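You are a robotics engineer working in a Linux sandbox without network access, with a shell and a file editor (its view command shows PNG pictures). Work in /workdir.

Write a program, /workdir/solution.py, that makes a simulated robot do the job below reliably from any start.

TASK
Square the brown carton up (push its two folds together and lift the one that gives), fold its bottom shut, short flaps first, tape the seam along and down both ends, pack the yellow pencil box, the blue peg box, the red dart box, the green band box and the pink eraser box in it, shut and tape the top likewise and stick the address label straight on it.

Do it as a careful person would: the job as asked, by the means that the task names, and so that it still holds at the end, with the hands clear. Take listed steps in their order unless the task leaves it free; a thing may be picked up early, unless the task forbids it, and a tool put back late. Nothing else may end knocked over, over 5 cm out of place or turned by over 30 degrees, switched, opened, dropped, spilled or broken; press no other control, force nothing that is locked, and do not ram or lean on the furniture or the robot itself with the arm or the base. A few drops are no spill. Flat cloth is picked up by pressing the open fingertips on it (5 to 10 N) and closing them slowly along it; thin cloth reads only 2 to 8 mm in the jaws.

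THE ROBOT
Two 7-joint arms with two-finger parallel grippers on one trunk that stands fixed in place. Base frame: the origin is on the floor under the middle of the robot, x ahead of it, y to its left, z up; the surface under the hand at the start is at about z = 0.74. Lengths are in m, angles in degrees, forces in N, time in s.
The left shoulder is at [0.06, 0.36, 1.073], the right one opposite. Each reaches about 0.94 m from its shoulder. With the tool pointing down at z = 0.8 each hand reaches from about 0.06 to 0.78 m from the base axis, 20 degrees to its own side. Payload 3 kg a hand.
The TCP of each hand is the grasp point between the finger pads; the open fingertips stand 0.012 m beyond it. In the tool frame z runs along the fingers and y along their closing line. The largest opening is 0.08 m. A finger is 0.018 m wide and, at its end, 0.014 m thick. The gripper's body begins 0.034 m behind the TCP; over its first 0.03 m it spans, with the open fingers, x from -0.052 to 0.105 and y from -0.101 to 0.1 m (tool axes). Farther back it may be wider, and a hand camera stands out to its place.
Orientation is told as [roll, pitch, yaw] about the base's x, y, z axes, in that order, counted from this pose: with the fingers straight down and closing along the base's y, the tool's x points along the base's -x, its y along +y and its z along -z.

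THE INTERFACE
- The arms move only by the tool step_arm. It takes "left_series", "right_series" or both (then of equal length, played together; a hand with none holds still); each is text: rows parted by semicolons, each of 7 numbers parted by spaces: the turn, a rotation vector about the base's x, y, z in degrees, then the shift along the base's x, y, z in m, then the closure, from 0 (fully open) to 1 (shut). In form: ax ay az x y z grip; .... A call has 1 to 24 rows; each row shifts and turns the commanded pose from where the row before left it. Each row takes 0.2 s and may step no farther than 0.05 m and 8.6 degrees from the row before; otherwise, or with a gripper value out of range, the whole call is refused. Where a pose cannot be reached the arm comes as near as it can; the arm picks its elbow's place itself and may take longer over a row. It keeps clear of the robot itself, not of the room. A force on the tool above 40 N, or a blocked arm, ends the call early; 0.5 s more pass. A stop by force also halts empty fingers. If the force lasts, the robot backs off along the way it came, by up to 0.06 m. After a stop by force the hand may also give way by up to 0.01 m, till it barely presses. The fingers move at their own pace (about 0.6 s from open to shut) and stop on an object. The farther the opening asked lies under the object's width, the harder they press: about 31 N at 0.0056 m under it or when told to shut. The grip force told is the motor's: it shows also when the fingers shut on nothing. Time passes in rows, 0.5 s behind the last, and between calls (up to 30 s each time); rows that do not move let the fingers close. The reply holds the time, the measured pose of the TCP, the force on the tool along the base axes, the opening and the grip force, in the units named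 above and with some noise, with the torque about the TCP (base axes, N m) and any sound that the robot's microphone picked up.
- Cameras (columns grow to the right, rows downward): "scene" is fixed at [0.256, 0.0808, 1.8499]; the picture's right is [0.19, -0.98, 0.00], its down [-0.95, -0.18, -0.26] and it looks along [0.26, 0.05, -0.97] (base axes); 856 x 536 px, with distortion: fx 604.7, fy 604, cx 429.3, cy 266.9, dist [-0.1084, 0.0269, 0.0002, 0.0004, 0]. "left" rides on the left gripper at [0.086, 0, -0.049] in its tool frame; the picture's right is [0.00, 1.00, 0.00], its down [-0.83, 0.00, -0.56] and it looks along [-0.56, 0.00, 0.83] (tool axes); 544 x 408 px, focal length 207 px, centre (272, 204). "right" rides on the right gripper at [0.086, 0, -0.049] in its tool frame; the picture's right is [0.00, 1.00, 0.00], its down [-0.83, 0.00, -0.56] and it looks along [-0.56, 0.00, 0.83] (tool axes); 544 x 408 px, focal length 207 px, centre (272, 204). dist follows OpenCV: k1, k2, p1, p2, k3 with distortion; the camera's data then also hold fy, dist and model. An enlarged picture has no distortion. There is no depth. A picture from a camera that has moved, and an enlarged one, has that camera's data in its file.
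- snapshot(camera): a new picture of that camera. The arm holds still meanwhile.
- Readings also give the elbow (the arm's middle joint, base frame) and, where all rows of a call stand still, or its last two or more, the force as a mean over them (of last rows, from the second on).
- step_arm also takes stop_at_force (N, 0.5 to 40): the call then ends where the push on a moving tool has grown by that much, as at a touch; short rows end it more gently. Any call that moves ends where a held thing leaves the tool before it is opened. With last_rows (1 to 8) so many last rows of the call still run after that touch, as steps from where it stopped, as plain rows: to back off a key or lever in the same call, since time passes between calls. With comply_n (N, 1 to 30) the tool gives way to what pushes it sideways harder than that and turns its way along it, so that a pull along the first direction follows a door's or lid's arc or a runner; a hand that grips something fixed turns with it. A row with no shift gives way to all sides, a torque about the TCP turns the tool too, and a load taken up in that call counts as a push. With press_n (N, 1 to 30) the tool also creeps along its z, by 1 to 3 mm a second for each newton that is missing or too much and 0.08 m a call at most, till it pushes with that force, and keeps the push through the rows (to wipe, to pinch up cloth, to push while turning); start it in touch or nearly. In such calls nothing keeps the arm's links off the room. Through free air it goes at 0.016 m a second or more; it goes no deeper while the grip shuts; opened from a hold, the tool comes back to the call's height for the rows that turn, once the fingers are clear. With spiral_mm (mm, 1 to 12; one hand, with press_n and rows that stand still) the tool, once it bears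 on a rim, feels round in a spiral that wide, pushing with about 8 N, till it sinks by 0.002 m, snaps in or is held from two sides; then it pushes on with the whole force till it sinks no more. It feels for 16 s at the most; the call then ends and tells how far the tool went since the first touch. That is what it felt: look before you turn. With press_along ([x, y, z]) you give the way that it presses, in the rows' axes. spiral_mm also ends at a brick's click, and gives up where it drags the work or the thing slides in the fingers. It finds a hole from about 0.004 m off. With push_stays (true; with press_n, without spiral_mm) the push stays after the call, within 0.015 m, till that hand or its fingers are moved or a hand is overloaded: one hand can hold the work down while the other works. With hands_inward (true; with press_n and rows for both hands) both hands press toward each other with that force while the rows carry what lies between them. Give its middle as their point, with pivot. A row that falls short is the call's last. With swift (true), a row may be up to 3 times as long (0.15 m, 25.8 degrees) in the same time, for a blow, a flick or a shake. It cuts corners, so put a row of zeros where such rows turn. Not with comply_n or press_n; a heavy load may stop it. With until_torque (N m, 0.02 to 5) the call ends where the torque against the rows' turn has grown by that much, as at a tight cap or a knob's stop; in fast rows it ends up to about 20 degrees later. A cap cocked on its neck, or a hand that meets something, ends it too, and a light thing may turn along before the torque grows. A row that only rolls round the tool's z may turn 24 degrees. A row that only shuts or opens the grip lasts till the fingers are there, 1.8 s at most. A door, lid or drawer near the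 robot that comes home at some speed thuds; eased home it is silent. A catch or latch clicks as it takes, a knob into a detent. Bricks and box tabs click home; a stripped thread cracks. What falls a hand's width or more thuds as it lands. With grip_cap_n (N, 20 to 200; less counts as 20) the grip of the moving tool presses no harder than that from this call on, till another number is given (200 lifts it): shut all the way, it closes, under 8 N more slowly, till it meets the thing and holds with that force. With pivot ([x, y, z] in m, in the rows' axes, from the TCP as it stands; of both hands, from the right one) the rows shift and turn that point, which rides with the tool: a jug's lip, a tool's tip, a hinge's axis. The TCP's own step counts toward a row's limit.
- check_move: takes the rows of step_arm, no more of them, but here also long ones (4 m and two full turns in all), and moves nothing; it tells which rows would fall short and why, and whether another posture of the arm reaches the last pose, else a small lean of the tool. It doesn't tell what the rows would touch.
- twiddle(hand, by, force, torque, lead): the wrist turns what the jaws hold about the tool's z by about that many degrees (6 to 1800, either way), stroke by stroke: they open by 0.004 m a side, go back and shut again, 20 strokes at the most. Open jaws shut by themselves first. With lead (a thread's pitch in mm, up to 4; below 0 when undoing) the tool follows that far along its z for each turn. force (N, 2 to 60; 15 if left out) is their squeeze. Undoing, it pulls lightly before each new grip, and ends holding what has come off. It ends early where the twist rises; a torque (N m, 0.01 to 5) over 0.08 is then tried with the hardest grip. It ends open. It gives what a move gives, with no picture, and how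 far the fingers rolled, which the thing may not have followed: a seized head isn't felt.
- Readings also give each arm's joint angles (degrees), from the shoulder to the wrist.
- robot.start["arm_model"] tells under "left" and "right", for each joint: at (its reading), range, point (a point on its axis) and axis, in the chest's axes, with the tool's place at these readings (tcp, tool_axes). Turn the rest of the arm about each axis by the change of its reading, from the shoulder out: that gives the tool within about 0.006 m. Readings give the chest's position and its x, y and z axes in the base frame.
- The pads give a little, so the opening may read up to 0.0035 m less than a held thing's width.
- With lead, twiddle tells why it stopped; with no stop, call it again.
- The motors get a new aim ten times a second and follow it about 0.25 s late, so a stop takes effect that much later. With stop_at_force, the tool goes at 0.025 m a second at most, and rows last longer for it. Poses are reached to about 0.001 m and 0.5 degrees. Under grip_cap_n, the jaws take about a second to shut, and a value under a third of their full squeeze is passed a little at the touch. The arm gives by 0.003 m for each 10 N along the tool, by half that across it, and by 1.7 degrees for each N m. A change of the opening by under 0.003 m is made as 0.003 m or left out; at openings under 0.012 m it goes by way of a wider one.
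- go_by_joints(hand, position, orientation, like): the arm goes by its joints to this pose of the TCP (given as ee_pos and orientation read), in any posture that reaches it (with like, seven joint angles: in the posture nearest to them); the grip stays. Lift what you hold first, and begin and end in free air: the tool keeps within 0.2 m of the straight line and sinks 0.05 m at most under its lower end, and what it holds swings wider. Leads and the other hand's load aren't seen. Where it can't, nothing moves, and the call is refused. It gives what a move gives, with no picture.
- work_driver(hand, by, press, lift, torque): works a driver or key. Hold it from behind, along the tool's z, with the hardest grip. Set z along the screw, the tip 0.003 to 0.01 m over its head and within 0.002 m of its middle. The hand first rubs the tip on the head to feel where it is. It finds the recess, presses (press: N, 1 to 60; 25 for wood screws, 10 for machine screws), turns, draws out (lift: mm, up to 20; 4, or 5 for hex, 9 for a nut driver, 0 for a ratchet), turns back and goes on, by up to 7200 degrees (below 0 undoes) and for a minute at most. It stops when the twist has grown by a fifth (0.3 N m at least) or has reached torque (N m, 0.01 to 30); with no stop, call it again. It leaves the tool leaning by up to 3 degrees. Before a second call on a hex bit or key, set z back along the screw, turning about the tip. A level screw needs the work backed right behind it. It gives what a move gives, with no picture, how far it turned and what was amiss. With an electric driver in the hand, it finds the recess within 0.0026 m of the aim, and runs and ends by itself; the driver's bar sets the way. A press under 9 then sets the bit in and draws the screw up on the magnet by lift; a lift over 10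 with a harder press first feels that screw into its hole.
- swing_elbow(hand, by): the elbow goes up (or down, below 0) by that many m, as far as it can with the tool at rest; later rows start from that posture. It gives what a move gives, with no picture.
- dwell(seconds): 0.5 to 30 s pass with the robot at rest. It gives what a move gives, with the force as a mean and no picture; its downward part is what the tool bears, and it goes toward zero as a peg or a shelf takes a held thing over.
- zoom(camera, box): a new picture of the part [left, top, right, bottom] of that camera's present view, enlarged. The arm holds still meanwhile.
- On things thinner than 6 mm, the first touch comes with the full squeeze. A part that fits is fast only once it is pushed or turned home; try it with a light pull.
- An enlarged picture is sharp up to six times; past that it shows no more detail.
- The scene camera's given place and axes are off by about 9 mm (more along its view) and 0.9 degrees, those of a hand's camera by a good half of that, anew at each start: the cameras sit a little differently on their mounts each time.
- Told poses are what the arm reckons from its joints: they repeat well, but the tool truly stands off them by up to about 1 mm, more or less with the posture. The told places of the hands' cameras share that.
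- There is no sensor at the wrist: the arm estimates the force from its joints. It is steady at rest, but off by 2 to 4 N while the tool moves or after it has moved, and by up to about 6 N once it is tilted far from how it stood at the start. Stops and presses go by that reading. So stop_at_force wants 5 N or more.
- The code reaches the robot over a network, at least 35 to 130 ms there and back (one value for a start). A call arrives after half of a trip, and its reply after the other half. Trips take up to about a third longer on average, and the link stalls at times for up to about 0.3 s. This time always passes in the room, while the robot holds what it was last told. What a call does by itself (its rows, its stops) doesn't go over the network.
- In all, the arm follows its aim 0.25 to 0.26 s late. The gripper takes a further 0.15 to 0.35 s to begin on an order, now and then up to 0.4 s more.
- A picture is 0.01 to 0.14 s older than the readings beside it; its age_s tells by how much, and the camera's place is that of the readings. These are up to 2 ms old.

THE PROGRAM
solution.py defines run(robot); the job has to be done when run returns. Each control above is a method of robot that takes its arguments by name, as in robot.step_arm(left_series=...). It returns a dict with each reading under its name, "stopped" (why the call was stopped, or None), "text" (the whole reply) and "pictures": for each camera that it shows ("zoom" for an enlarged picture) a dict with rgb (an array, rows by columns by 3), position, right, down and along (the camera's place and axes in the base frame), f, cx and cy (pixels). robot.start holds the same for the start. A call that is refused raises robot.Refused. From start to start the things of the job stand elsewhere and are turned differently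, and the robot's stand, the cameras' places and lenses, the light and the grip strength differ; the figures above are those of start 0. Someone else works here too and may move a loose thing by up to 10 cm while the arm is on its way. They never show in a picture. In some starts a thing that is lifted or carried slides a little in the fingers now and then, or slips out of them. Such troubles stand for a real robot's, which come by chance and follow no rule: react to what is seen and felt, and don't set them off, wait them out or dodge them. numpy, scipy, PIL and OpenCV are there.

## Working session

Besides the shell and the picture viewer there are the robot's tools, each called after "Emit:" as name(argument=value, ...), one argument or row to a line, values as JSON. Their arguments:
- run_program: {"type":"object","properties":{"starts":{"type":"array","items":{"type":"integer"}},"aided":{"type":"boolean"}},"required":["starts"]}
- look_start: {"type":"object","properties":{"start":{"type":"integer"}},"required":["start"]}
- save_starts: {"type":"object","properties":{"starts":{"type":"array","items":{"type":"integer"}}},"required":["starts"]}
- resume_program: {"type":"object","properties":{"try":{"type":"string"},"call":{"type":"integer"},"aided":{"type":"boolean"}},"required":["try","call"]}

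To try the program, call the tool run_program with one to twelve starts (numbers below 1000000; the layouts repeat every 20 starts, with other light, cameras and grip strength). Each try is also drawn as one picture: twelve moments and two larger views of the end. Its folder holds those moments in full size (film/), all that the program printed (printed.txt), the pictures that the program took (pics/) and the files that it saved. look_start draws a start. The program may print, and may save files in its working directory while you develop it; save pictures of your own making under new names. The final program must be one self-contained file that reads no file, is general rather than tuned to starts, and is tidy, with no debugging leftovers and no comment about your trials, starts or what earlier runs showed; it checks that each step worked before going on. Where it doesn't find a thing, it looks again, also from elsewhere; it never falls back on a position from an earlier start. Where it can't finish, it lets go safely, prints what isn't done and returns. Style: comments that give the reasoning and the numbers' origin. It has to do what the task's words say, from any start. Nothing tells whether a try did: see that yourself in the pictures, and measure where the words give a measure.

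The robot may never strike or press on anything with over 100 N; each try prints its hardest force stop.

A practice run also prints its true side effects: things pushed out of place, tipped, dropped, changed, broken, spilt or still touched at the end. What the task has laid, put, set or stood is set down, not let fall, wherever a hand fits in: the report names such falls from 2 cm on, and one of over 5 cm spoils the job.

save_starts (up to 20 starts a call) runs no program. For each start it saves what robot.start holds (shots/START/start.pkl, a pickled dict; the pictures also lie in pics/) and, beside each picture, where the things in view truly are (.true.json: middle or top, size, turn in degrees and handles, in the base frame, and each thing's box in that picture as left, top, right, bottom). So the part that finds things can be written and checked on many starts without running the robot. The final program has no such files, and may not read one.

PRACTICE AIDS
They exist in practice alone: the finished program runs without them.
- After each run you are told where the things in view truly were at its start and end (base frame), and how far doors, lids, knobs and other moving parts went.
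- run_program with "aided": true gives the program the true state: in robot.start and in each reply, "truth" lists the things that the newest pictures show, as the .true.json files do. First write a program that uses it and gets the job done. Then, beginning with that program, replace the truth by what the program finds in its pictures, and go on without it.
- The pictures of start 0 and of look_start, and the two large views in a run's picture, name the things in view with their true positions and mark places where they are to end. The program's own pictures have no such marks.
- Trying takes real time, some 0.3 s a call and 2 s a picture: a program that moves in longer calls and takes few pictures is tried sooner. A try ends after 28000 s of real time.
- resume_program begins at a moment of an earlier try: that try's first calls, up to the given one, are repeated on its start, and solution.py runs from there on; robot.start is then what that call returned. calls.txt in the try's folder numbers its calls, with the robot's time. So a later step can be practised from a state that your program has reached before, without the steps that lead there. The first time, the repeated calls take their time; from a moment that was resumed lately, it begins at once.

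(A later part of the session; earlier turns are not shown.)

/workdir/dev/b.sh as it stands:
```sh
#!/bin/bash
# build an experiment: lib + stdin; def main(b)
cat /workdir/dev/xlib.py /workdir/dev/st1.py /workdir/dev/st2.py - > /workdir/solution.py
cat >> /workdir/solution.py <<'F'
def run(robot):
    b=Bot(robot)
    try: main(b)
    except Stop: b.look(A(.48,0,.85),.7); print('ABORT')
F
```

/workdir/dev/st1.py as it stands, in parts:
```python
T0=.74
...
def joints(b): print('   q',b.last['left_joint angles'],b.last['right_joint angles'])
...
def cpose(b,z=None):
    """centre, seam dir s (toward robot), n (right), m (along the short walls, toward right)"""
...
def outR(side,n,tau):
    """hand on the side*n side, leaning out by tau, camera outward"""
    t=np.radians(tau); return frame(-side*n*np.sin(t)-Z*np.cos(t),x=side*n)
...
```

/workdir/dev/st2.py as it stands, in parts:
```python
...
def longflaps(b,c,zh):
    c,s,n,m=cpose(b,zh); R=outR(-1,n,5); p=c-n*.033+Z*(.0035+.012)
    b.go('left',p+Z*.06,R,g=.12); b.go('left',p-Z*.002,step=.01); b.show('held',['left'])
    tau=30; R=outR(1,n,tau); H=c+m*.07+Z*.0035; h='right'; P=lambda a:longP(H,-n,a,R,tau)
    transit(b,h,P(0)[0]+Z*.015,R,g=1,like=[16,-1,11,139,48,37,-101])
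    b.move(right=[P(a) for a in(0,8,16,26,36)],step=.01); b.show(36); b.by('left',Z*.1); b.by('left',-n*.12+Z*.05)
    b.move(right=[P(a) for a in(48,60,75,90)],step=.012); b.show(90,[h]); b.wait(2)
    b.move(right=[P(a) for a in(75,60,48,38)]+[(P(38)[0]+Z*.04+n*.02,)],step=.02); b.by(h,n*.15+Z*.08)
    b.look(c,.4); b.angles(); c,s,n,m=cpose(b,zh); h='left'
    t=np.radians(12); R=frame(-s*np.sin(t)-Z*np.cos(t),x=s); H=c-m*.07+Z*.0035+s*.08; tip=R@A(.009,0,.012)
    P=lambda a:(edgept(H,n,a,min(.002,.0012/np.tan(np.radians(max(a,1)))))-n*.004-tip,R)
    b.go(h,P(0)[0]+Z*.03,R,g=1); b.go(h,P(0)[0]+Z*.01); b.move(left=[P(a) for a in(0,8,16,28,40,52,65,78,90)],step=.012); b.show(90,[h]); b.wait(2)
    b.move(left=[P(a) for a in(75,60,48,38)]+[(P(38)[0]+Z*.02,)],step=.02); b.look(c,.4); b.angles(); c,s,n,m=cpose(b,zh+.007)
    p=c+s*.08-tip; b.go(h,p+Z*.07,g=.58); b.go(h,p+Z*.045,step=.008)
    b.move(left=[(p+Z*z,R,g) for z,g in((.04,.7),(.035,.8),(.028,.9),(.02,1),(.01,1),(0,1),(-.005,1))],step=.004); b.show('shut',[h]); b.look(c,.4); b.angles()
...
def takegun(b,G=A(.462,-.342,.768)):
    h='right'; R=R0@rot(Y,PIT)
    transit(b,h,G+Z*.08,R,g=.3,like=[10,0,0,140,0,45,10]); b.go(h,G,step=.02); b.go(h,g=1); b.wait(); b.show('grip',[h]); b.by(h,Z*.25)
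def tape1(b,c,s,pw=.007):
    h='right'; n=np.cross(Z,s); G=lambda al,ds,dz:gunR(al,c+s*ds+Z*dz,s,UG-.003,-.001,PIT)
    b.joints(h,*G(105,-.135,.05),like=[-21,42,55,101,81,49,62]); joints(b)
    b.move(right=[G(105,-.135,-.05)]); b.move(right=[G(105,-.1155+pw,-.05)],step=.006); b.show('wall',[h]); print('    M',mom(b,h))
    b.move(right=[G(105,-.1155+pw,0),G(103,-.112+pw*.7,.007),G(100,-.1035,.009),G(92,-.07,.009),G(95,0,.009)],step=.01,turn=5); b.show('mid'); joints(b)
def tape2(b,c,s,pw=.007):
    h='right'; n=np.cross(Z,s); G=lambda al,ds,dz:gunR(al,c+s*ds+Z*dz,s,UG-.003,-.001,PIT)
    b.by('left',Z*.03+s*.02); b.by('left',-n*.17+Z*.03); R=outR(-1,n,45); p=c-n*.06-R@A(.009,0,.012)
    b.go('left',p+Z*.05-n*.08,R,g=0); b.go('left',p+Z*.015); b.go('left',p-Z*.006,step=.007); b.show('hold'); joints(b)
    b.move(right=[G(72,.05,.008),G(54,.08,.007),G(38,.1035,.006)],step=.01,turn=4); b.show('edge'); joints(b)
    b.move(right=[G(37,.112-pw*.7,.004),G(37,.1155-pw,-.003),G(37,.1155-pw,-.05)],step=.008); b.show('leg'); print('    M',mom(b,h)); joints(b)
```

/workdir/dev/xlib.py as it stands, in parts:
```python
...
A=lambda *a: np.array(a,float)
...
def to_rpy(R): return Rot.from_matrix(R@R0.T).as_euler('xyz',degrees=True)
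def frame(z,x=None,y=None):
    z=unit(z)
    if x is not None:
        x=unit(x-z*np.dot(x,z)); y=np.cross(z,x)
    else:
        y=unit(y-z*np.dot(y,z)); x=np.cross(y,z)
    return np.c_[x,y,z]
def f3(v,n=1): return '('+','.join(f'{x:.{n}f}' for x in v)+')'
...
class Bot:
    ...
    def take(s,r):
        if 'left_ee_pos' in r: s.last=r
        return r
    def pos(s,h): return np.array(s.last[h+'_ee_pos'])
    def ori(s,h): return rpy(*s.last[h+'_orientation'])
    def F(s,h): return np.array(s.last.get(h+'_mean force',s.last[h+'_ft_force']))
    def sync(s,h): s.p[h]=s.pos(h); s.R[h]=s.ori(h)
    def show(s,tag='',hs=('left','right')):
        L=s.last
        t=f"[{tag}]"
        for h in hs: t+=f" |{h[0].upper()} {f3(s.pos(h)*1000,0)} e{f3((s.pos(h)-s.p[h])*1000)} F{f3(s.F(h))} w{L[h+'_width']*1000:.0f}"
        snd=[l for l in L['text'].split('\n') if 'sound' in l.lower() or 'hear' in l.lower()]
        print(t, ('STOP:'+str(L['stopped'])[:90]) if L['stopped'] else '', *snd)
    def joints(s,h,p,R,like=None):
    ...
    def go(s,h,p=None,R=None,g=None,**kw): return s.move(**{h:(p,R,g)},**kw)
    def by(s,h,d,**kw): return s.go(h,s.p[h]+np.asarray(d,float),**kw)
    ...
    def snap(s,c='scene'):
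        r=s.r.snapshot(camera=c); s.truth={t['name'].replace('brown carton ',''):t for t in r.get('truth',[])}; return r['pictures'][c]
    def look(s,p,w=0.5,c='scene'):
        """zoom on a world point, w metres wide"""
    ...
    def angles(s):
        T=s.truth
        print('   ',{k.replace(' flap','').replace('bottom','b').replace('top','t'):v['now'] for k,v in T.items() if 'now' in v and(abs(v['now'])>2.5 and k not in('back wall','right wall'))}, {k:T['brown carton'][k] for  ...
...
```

Emit:
resume_program(
  try="035_start8",
  call=47,
)

```text
start 8: the program ran to its end; ended at 79 s after 12 calls; force stops 0; side effects: none; picture: runs/037_start8/film.png
truly, at the start (base frame, m): brown carton middle [0.478, 0.02, 0.742], turned -90.0 degrees; yellow pencil box middle [0.41, 0.441, 0.754], turned 4.0 degrees; brown carton inside top [0.438, 0.02, 0.813], turned -90.0 degrees; blue peg box middle [0.413, 0.356, 0.76], turned 4.0 degrees; red dart box middle [0.422, 0.272, 0.755], turned 4.0 degrees; green band box middle [0.521, 0.415, 0.761], turned 4.0 degrees; pink eraser box middle [0.528, 0.315, 0.757], turned 4.0 degrees; address label middle [0.522, -0.485, 0.815], turned -90.0 degrees; brown carton back top flap middle [0.559, -0.12, 0.751], turned to 0.0 degrees (shut 90.0, open 0.0); brown carton front top flap middle [0.559, 0.02, 0.742], turned to 0.0 degrees (shut 90.0, open 0.0); brown carton left top flap middle [0.555, 0.05, 0.748], turned to 0.0 degrees (shut 90.0, open 0.0); brown carton back wall middle [0.478, -0.12, 0.751], turned to 178.0 degrees (shut 90.0, open 0.0); brown carton left wall middle [0.478, 0.05, 0.748], turned to 2.0 degrees (shut 90.0, open 0.0); carton leaflet middle [0.788, -0.055, 0.873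], turned -90.0 degrees; brown carton back bottom flap middle [0.397, -0.12, 0.751], turned to 0.0 degrees (shut 90.0, open 0.0); brown carton front bottom flap middle [0.397, 0.02, 0.742], turned to 0.0 degrees (shut 90.0, open 0.0)
truly, at the end (base frame, m): brown carton middle [0.491, 0.138, 0.856], turned 175.0 degrees; yellow pencil box middle [0.41, 0.441, 0.754], turned 4.0 degrees; brown carton inside top [0.485, 0.067, 0.896], turned 175.0 degrees; green band box middle [0.521, 0.415, 0.761], turned 4.0 degrees; pink eraser box middle [0.528, 0.315, 0.757], turned 4.0 degrees; address label middle [0.522, -0.485, 0.815], turned -90.0 degrees; brown carton front bottom flap middle [0.491, 0.139, 0.938], turned to -0.8 degrees (shut 90.0, open 0.0); brown carton right bottom flap middle [0.408, 0.072, 0.919], turned to 54.2 degrees (shut 90.0, open 0.0); brown carton back bottom flap middle [0.471, -0.004, 0.938], turned to -0.8 degrees (shut 90.0, open 0.0); brown carton left bottom flap middle [0.553, 0.063, 0.919], turned to 55.1 degrees (shut 90.0, open 0.0); brown carton right wall middle [0.379, 0.076, 0.856], turned to 86.6 degrees (shut 90.0, open 0.0); brown carton back wall middle [0.471, -0.004, 0.856], turned to 93.4 degrees (shut 90.0, open 0.0); brown carton left wall middle [0.582, 0.059, 0.856], turned to 86.6 degrees (shut 90.0, open 0.0); brown carton front top flap middle [0.491, 0.138, 0.775], turned to 0.6 degrees (shut 90.0, open 0.0); brown carton right top flap middle [0.379, 0.076, 0.779], turned to 0.5 degrees (shut 90.0, open 0.0); brown carton back top flap middle [0.471, -0.003, 0.775], turned to 0.9 degrees (shut 90.0, open 0.0)
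truly, parts that move: brown carton back top flap turns from 90 (shut) to 0 (open) degrees: 0 at the start, -0.2 to 0.9 on the way, 0.9 at the end; brown carton front top flap turns from 90 (shut) to 0 (open) degrees: 0 at the start, 0 to 2.2 on the way, 0.6 at the end; brown carton left top flap turns from 90 (shut) to 0 (open) degrees: 0 at the start, 0 to 0 on the way, 0 at the end; brown carton back wall turns from 90 (shut) to 0 (open) degrees: 178 at the start, 92.8 to 178 on the way, 93.4 at the end; brown carton left wall turns from 90 (shut) to 0 (open) degrees: 2 at the start, 2 to 87.2 on the way, 86.6 at the end; brown carton back bottom flap turns from 90 (shut) to 0 (open) degrees: 0 at the start, -0.8 to 0 on the way, -0.8 at the end; brown carton front bottom flap turns from 90 (shut) to 0 (open) degrees: 0 at the start, -1.1 to 0.1 on the way, -0.8 at the end; brown carton left bottom flap turns from 90 (shut) to 0 (open) degrees: 0 at the start, 0 to 109.7 on the way, 55.1 at the end
0 66.8 (29,5,2,140,8,33,-70) (0.15,0.30,1.38) (-35,-20,-0,141,43,97,45)
0 67.5 (29,-0,2,139,8,39,-69) (0.13,0.32,1.39) (-35,-20,-0,141,43,97,45)
1 68.4 (29,-4,2,137,7,45,-68) (0.11,0.33,1.39) (-35,-20,-0,141,43,97,45)
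2 69.2 (28,-8,2,135,6,51,-68) (0.09,0.34,1.40) (-35,-20,-0,141,43,97,45)
[0.   0.06 0.  ] 70.1 (26,-12,-2,140,6,52,-74) (0.07,0.36,1.40) (-35,-20,-0,141,43,97,45)
[0.   0.06 0.  ] 71.1 (22,-16,-6,143,5,52,-80) (0.06,0.37,1.40) (-35,-20,-0,141,43,97,45)
[0.   0.06 0.  ] 72.0 (21,-19,-12,145,2,53,-85) (0.04,0.39,1.40) (-35,-20,-0,141,43,97,45)
[0.   0.   0.08] 72.9 (21,-24,-11,137,1,66,-84) (0.02,0.39,1.40) (-35,-20,-0,141,43,97,45)
[-0.1 -0.  -0. ] 74.1 (20,-43,-7,152,0,70,-80) (-0.08,0.42,1.36) (-35,-20,-0,141,43,97,45)
[0.   0.06 0.  ] 75.0 (16,-45,-13,152,-4,72,-86) (-0.10,0.43,1.35) (-35,-20,-0,141,43,97,45)
[-0.   -0.24 -0.  ] 76.8 (30,-28,7,141,8,64,-62) (-0.01,0.39,1.39) (-35,-20,-0,141,43,97,45)
[0.1 0.  0. ] 78.0 (27,-12,4,127,6,64,-66) (0.07,0.35,1.40) (-35,-20,-0,141,43,97,45)
[-0.   -0.   -0.08] 79.0 (27,-8,4,134,7,51,-67) (0.09,0.34,1.40) (-35,-20,-0,141,43,97,45)
```

```bash
cd /workdir
python3 - <<'E'
s=open('/workdir/dev/st2.py').read()
s=s.replace("tau=30; R=outR(1,n,tau); H=c+m*.07+Z*.0035;","tau=38; R=outR(1,n,tau); H=c+m*.07+Z*.0035-s*.055;")
s=s.replace("b.by('left',Z*.1); b.by('left',-n*.12+Z*.05)","b.by('left',Z*.05); joints(b); b.by('left',Z*.05); joints(b); b.by('left',-n*.08+Z*.02); joints(b)")
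open('/workdir/dev/st2.py','w').write(s)
E
dev/b.sh <<'E'
def main(b):
    c=A(.48,.06,T0+.1155); b.look(c,.5); b.angles()
    longflaps(b,c,.8975); c,s,n,m=cpose(b,.9045); print(c,s)
    takegun(b); tape1(b,c,s); tape2(b,c,s); b.snap()
E
```

```text
(no output)
```

Emit:
resume_program(
  try="035_start8",
  call=45,
  aided=true,
)

```text
start 8: the program ran to its end; ended at 134 s after 41 calls; force stops 0; side effects: kit gun is still touched; picture: runs/038_start8/film.png
truly, at the start (base frame, m): brown carton middle [0.478, 0.02, 0.742], turned -90.0 degrees; yellow pencil box middle [0.41, 0.441, 0.754], turned 4.0 degrees; brown carton inside top [0.438, 0.02, 0.813], turned -90.0 degrees; blue peg box middle [0.413, 0.356, 0.76], turned 4.0 degrees; red dart box middle [0.422, 0.272, 0.755], turned 4.0 degrees; green band box middle [0.521, 0.415, 0.761], turned 4.0 degrees; pink eraser box middle [0.528, 0.315, 0.757], turned 4.0 degrees; address label middle [0.522, -0.485, 0.815], turned -90.0 degrees; brown carton back top flap middle [0.559, -0.12, 0.751], turned to 0.0 degrees (shut 90.0, open 0.0); brown carton front top flap middle [0.559, 0.02, 0.742], turned to 0.0 degrees (shut 90.0, open 0.0); brown carton left top flap middle [0.555, 0.05, 0.748], turned to 0.0 degrees (shut 90.0, open 0.0); brown carton back wall middle [0.478, -0.12, 0.751], turned to 178.0 degrees (shut 90.0, open 0.0); brown carton left wall middle [0.478, 0.05, 0.748], turned to 2.0 degrees (shut 90.0, open 0.0); carton leaflet middle [0.788, -0.055, 0.873], turned -90.0 degrees; brown carton back bottom flap middle [0.397, -0.12, 0.751], turned to 0.0 degrees (shut 90.0, open 0.0); brown carton front bottom flap middle [0.397, 0.02, 0.742], turned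 to 0.0 degrees (shut 90.0, open 0.0)
truly, at the end (base frame, m): brown carton middle [0.448, 0.179, 0.856], turned -166.0 degrees; brown carton inside top [0.465, 0.109, 0.896], turned -166.0 degrees; red dart box middle [0.422, 0.272, 0.755], turned 4.0 degrees; pink eraser box middle [0.528, 0.315, 0.757], turned 4.0 degrees; address label middle [0.522, -0.485, 0.815], turned -90.0 degrees; red tape gun middle [0.528, 0.069, 1.054], turned 162.0 degrees; brown carton front bottom flap middle [0.455, 0.151, 0.924], turned to 53.1 degrees (shut 90.0, open 0.0); brown carton right bottom flap middle [0.399, 0.091, 0.899], turned to 89.5 degrees (shut 90.0, open 0.0); brown carton left bottom flap middle [0.526, 0.126, 0.899], turned to 89.2 degrees (shut 90.0, open 0.0); brown carton back bottom flap middle [0.469, 0.073, 0.905], turned to 86.2 degrees (shut 90.0, open 0.0); brown carton right wall middle [0.364, 0.083, 0.856], turned to 87.6 degrees (shut 90.0, open 0.0); brown carton left wall middle [0.561, 0.133, 0.856], turned to 87.6 degrees (shut 90.0, open 0.0); brown carton front top flap middle [0.448, 0.178, 0.775], turned to 0.9 degrees (shut 90.0, open 0.0); brown carton back wall middle [0.477, 0.038, 0.856], turned to 92.4 degrees (shut 90.0, open 0.0); brown carton right top flap middle [0.364, 0.084, 0.779], turned to 0.5 degrees (shut 90.0, open 0.0); brown carton left top flap middle [0.561, 0.133, 0.779], turned to 0.0 degrees (shut 90.0, open 0.0)
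truly, parts that move: brown carton back top flap turns from 90 (shut) to 0 (open) degrees: 0 at the start, -2.5 to 0.9 on the way, -2.5 at the end; brown carton front top flap turns from 90 (shut) to 0 (open) degrees: 0 at the start, 0 to 2.6 on the way, 0.9 at the end; brown carton left top flap turns from 90 (shut) to 0 (open) degrees: 0 at the start, 0 to 0 on the way, 0 at the end; brown carton back wall turns from 90 (shut) to 0 (open) degrees: 178 at the start, 90.3 to 178 on the way, 92.4 at the end; brown carton left wall turns from 90 (shut) to 0 (open) degrees: 2 at the start, 2 to 89.7 on the way, 87.6 at the end; brown carton back bottom flap turns from 90 (shut) to 0 (open) degrees: 0 at the start, -0.8 to 90.3 on the way, 86.2 at the end; brown carton front bottom flap turns from 90 (shut) to 0 (open) degrees: 0 at the start, -1.1 to 90.2 on the way, 53.1 at the end; brown carton left bottom flap turns from 90 (shut) to 0 (open) degrees: 0 at the start, 0 to 109.7 on the way, 89.2 at the end
    {'right b': 54.2, 'left b': 55.1, 'left wall': 86.9} {'centre': [0.483, 0.139, 0.856], 'yaw': 176.0, 'tilt': 90}
[held] |L (478,100,913) e(1.2,-0.8,1.6) F(4.1,0.4,6.2) w70 
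[36] |L (477,100,912) e(0.4,-0.2,1.3) F(2.6,-0.5,3.9) w70 |R (522,23,971) e(-0.0,-1.1,3.1) F(0.1,-1.2,7.0) w0 
   q [29.0, -1.4, 2.0, 138.6, 6.6, 40.8, -68.1] [10.0, 11.4, 27.8, 127.5, 57.0, 27.7, -98.1]
   q [28.7, -6.4, 2.1, 136.0, 6.0, 48.3, -67.3] [10.0, 11.5, 27.8, 127.5, 57.0, 27.7, -98.1]
   q [24.6, -13.1, -2.9, 139.9, 5.1, 51.8, -75.5] [10.0, 11.5, 27.8, 127.4, 57.0, 27.7, -98.1]
[90] |R (524,55,921) e(-0.2,-0.3,1.9) F(1.1,1.2,5.6) w0 
    {'left b': 83.7, 'back b': 45.3, 'right b': 88.5, 'left wall': 87.3} {'centre': [0.473, 0.142, 0.856], 'yaw': 177.0, 'tilt': 90}
[90] |L (396,77,920) e(0.2,-0.9,2.3) F(2.9,1.7,6.2) w0 
    {'right b': 86.6, 'front b': 46.4, 'back b': 46.3, 'left b': 86.6, 'left wall': 89.7} {'centre': [0.473, 0.141, 0.856], 'yaw': 175.0, 'tilt': 90}
[shut] |L (393,75,918) e(0.3,-1.5,4.4) F(3.8,-0.4,10.6) w0 
    {'right b': 89.9, 'back b': 90.3, 'front b': 90.1, 'left b': 89.9} {'centre': [0.473, 0.142, 0.856], 'yaw': 175.0, 'tilt': 90}
[0.4664 0.0706 0.9045] [-0.9962  0.0872  0.    ]
[grip] |R (461,-342,767) e(-0.8,-0.3,-0.7) F(0.0,3.3,1.6) w22 
   q [6.1, -6.8, 36.0, 154.8, -9.5, 21.6, 47.7] [-25.8, 44.8, 62.4, 98.9, 88.4, 46.4, 57.1]
[wall] |R (656,54,1022) e(1.7,-1.1,-0.4) F(8.8,0.7,-6.8) w23 
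    M (0.70,-1.02,0.58)
[mid] |L (392,75,918) e(-0.6,-0.8,4.4) F(0.1,2.8,9.0) w0 |R (517,69,1101) e(0.7,1.5,8.6) F(3.2,2.1,21.1) w33 
   q [6.1, -6.8, 35.9, 154.8, -9.3, 21.7, 47.6] [-42.4, 33.2, 79.5, 127.2, 108.6, 47.8, 25.9]
[stop] |L (428,233,972) e(0.0,0.0,0.0) F(2.1,-0.8,0.0) w80 |R (516,70,1102) e(0.0,0.0,0.0) F(1.5,2.6,-1.1) w23 STOP:stopped in row 7 (left hand): the arm was blocked (forearm on something outside); the comm
ABORT
```

```bash
cd /workdir; cat runs/038*/calls.txt | tail -22 | tr '\n' ';'; grep -c rip runs/038*/printed.txt
```

```text
65 96.8 s dwell;66 98.4 s step_arm;67 98.4 s zoom;68 99.7 s step_arm;69 101.0 s step_arm;70 104.8 s step_arm;71 104.8 s zoom;72 106.1 s step_arm;73 109.2 s go_by_joints;74 110.9 s step_arm;75 112.3 s step_arm;76 113.4 s step_arm;77 114.4 s dwell;78 117.1 s step_arm;79 120.9 s go_by_joints;80 122.0 s step_arm;81 123.6 s step_arm;82 128.5 s step_arm;83 129.3 s step_arm;84 131.6 s step_arm;85 134.3 s step_arm;86 134.3 s zoom;1
```

View /workdir/runs/038_start8/film.png

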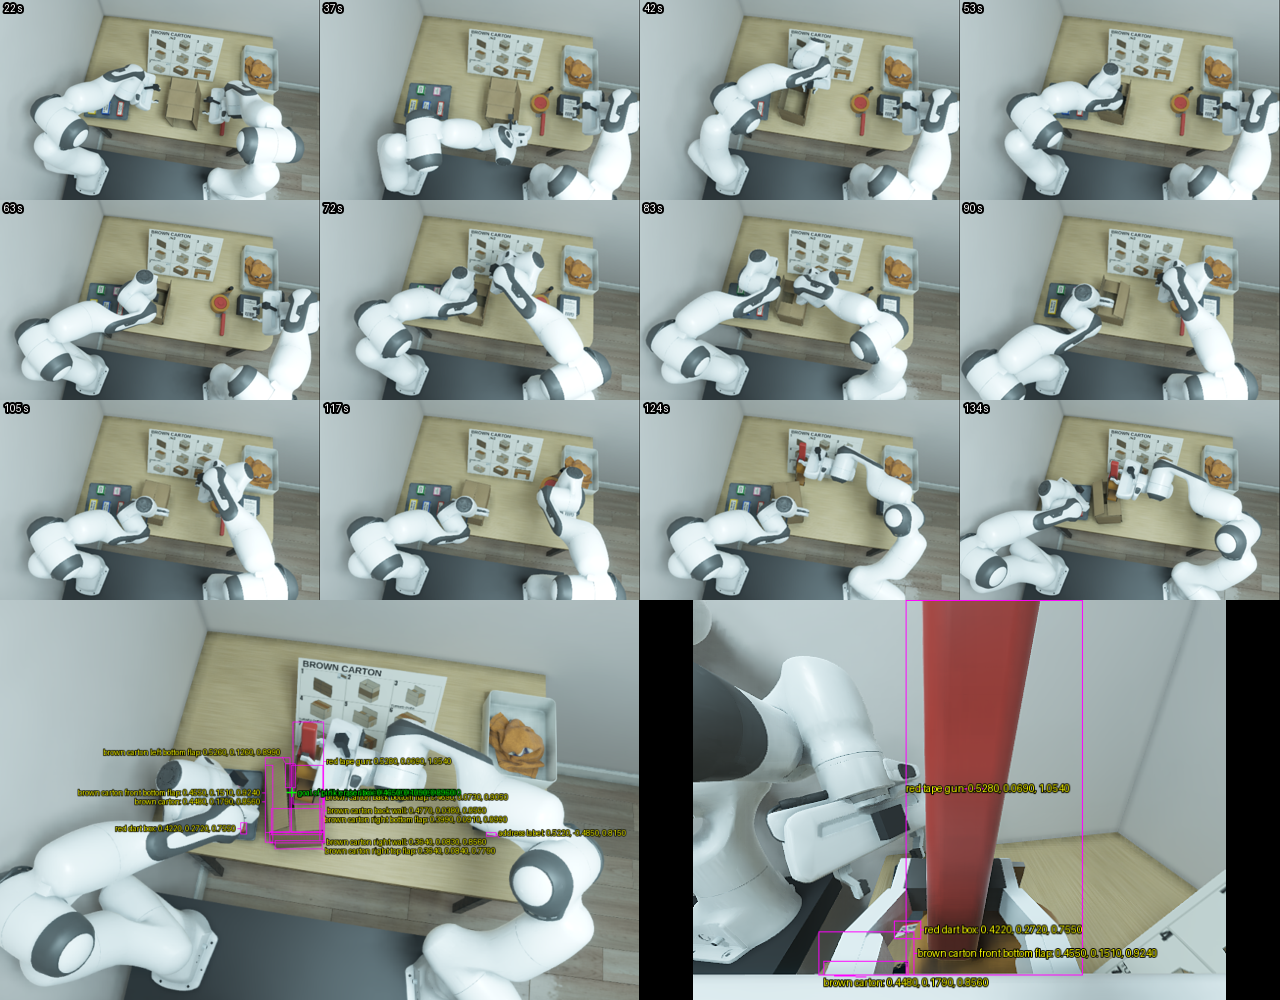

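```bash
cd /workdir; python3 - <<'E'
s=open('/workdir/dev/xlib.py').read()
s=s.replace("""        if 'left_ee_pos' in r: s.last=r
""","""        if 'left_ee_pos' in r: s.last=r
        for l in r.get('text','').split('\\n'):
            if 'heard' in l.lower(): print('   ~',l)
""")
s=s.replace("snd=[l for l in L['text'].split('\\n') if 'sound' in l.lower() or 'hear' in l.lower()]","snd=[]")
open('/workdir/dev/xlib.py','w').write(s)
E
dev/b.sh <<'E'
def main(b):
    h='right'; t0=[0]
    def jj(t): print(t,'%.1f'%(b.last['time']-t0[0]),f3(b.pos(h),3),f3(to_rpy(b.ori(h)),0),f3(b.last[h+'_joint angles'],1),f3(b.last[h+'_elbow'],2)); t0[0]=b.last['time']
    s=-X; n=Y; t=np.radians(12); R=frame(-s*np.sin(t)-Z*np.cos(t),x=s)
    b.go(h,A(.45,-.25,1.1)); b.joints(h,A(.39,-.245,1.02),R,like=[6,-7,36,155,-9,22,48]); jj('s')
    def slow(p,R,N):
        p0,Ra=b.p[h],b.R[h]; w=Rot.from_matrix(R@Ra.T).as_rotvec()
        for i in range(1,N+1): b.go(h,p0+(p-p0)*i/N,Rot.from_rotvec(w*i/N).as_matrix()@Ra); jj(i)
    b.go(h,A(.39,-.245,.98)); jj('d')
    slow(A(.466,-.21,.98),outR(-1,n,45),13)
    slow(A(.466,-.13,.93),outR(-1,n,45),3)
    slow(A(.466,-.13,.93),outR(-1,n,70),4)
    slow(A(.466,-.13,.93),outR(-1,n,0),9)
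E
```

```text
(no output)
```

Emit:
run_program(
  starts=[8],
)

```text
start 8: the program ran to its end; ended at 29 s after 32 calls; force stops 0; side effects: none; picture: runs/039_start8/film.png
truly, at the start (base frame, m): brown carton middle [0.478, 0.02, 0.742], turned -90.0 degrees; yellow pencil box middle [0.41, 0.441, 0.754], turned 4.0 degrees; brown carton inside top [0.438, 0.02, 0.813], turned -90.0 degrees; blue peg box middle [0.413, 0.356, 0.76], turned 4.0 degrees; red dart box middle [0.422, 0.272, 0.755], turned 4.0 degrees; green band box middle [0.521, 0.415, 0.761], turned 4.0 degrees; pink eraser box middle [0.528, 0.315, 0.757], turned 4.0 degrees; address label middle [0.522, -0.485, 0.815], turned -90.0 degrees; brown carton back top flap middle [0.559, -0.12, 0.751], turned to 0.0 degrees (shut 90.0, open 0.0); brown carton front top flap middle [0.559, 0.02, 0.742], turned to 0.0 degrees (shut 90.0, open 0.0); brown carton left top flap middle [0.555, 0.05, 0.748], turned to 0.0 degrees (shut 90.0, open 0.0); brown carton back wall middle [0.478, -0.12, 0.751], turned to 178.0 degrees (shut 90.0, open 0.0); brown carton left wall middle [0.478, 0.05, 0.748], turned to 2.0 degrees (shut 90.0, open 0.0); carton leaflet middle [0.788, -0.055, 0.873], turned -90.0 degrees; brown carton back bottom flap middle [0.397, -0.12, 0.751], turned to 0.0 degrees (shut 90.0, open 0.0); brown carton front bottom flap middle [0.397, 0.02, 0.742], turned to 0.0 degrees (shut 90.0, open 0.0)
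truly, at the end (base frame, m): brown carton middle [0.478, 0.02, 0.742], turned -90.0 degrees; yellow pencil box middle [0.41, 0.441, 0.754], turned 4.0 degrees; brown carton inside top [0.438, 0.02, 0.813], turned -90.0 degrees; blue peg box middle [0.413, 0.356, 0.76], turned 4.0 degrees; red dart box middle [0.422, 0.272, 0.755], turned 4.0 degrees; green band box middle [0.521, 0.415, 0.761], turned 4.0 degrees; pink eraser box middle [0.528, 0.315, 0.757], turned 4.0 degrees; address label middle [0.522, -0.485, 0.815], turned -90.0 degrees; brown carton back wall middle [0.478, -0.12, 0.751], turned to 178.0 degrees (shut 90.0, open 0.0); brown carton back bottom flap middle [0.397, -0.12, 0.751], turned to 0.0 degrees (shut 90.0, open 0.0); brown carton back top flap middle [0.559, -0.12, 0.751], turned to 0.0 degrees (shut 90.0, open 0.0); brown carton front bottom flap middle [0.397, 0.02, 0.742], turned to 0.0 degrees (shut 90.0, open 0.0); brown carton left wall middle [0.478, 0.05, 0.748], turned to 2.0 degrees (shut 90.0, open 0.0); brown carton front top flap middle [0.559, 0.02, 0.742], turned to 0.0 degrees (shut 90.0, open 0.0); red tape gun middle [0.504, -0.324, 0.769], turned 0.0 degrees; brown carton left bottom flap middle [0.401, 0.05, 0.748], turned to 0.0 degrees (shut 90.0, open 0.0)
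truly, parts that move: brown carton back top flap turns from 90 (shut) to 0 (open) degrees: 0 at the start, 0 to 0 on the way, 0 at the end; brown carton front top flap turns from 90 (shut) to 0 (open) degrees: 0 at the start, 0 to 0 on the way, 0 at the end; brown carton left top flap turns from 90 (shut) to 0 (open) degrees: 0 at the start, 0 to 0 on the way, 0 at the end; brown carton back wall turns from 90 (shut) to 0 (open) degrees: 178 at the start, 178 to 178 on the way, 178 at the end; brown carton left wall turns from 90 (shut) to 0 (open) degrees: 2 at the start, 2 to 2 on the way, 2 at the end; brown carton back bottom flap turns from 90 (shut) to 0 (open) degrees: 0 at the start, 0 to 0 on the way, 0 at the end; brown carton front bottom flap turns from 90 (shut) to 0 (open) degrees: 0 at the start, 0 to 0 on the way, 0 at the end; brown carton left bottom flap turns from 90 (shut) to 0 (open) degrees: 0 at the start, 0 to 0 on the way, 0 at the end
-10.1,170.6,11.2,19.3,-18.3) (-0.01,-0.41,1.39)
5 0.7 (0.419,-0.231,0.981) (7,-24,32) (34.0,-29.8,-17.8,169.9,13.7,17.6,-28.6) (0.00,-0.43,1.39)
6 0.7 (0.425,-0.228,0.980) (8,-27,38) (41.1,-29.8,-26.5,169.0,16.3,16.7,-39.3) (0.01,-0.45,1.38)
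7 1.0 (0.431,-0.226,0.980) (8,-30,44) (47.9,-30.1,-34.5,168.0,18.2,16.3,-49.2) (0.03,-0.47,1.38)
8 0.7 (0.436,-0.223,0.981) (8,-33,51) (54.4,-31.2,-42.7,166.4,19.6,17.4,-59.1) (0.04,-0.48,1.38)
9 0.8 (0.442,-0.220,0.980) (7,-35,58) (60.2,-32.2,-49.8,164.7,20.2,18.7,-67.9) (0.05,-0.50,1.37)
10 0.7 (0.448,-0.218,0.979) (6,-38,66) (65.7,-33.6,-56.9,162.6,20.2,21.1,-76.4) (0.07,-0.51,1.36)
11 1.0 (0.454,-0.215,0.980) (4,-41,73) (70.4,-34.9,-62.8,160.1,19.7,24.4,-83.7) (0.08,-0.53,1.35)
12 0.8 (0.460,-0.212,0.980) (2,-43,82) (75.1,-35.9,-68.4,157.1,18.5,28.2,-90.5) (0.09,-0.53,1.35)
13 0.7 (0.465,-0.209,0.980) (-0,-45,90) (79.5,-37.5,-73.7,154.5,17.3,31.6,-96.8) (0.11,-0.55,1.34)
1 0.8 (0.466,-0.183,0.963) (-0,-45,90) (87.9,-36.6,-78.2,154.4,20.1,26.5,-97.7) (0.13,-0.54,1.34)
2 0.7 (0.466,-0.156,0.946) (-0,-45,90) (97.4,-36.4,-83.6,153.8,22.5,21.1,-98.4) (0.16,-0.53,1.33)
3 0.8 (0.466,-0.130,0.930) (0,-45,90) (107.1,-37.2,-89.4,152.8,24.1,16.1,-98.9) (0.19,-0.52,1.32)
1 0.9 (0.465,-0.129,0.930) (-0,-52,90) (106.8,-44.5,-91.6,153.3,23.9,14.8,-102.9) (0.20,-0.55,1.30)
2 0.9 (0.465,-0.129,0.929) (-1,-58,90) (106.0,-51.6,-93.8,153.4,23.5,14.4,-106.9) (0.21,-0.58,1.27)
3 0.9 (0.466,-0.130,0.929) (-0,-64,90) (105.0,-58.6,-96.1,153.3,23.1,14.8,-110.7) (0.21,-0.60,1.23)
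4 0.7 (0.465,-0.129,0.929) (-0,-70,90) (103.9,-65.3,-98.4,152.9,22.6,15.8,-114.3) (0.21,-0.62,1.19)
1 0.7 (0.465,-0.130,0.929) (-0,-63,90) (105.1,-57.5,-95.6,153.6,22.8,14.3,-109.7) (0.21,-0.60,1.24)
2 0.8 (0.465,-0.129,0.929) (0,-55,90) (106.3,-48.7,-93.0,153.6,23.0,14.2,-104.3) (0.21,-0.57,1.28)
3 1.5 (0.466,-0.130,0.930) (0,-47,90) (106.8,-39.3,-90.1,152.9,22.8,16.0,-98.8) (0.20,-0.53,1.32)
4 0.9 (0.466,-0.130,0.930) (-0,-39,90) (107.0,-29.8,-86.8,152.1,24.6,18.1,-95.4) (0.18,-0.48,1.35)
5 1.5 (0.465,-0.129,0.929) (-0,-31,90) (106.1,-20.7,-83.1,151.0,23.5,20.8,-89.8) (0.17,-0.44,1.37)
6 0.7 (0.466,-0.130,0.930) (-0,-24,90) (102.8,-13.0,-77.8,149.4,20.9,24.8,-84.2) (0.15,-0.40,1.38)
7 0.8 (0.465,-0.129,0.930) (0,-16,90) (96.9,-7.5,-70.3,147.7,14.9,28.6,-76.5) (0.14,-0.36,1.39)
8 0.8 (0.465,-0.130,0.929) (0,-8,90) (92.8,-4.4,-65.0,145.8,6.0,32.5,-67.3) (0.13,-0.35,1.39)
9 0.7 (0.465,-0.130,0.930) (-0,-0,90) (91.4,-1.9,-62.0,143.3,-2.5,37.2,-58.7) (0.13,-0.33,1.39)
```

```bash
cd /workdir; ls; ls runs | tail -5
```

```text
dev
pics
runs
shots
show_true.py
solution.py
start0
035_start8
036_start8
037_start8
038_start8
039_start8
```

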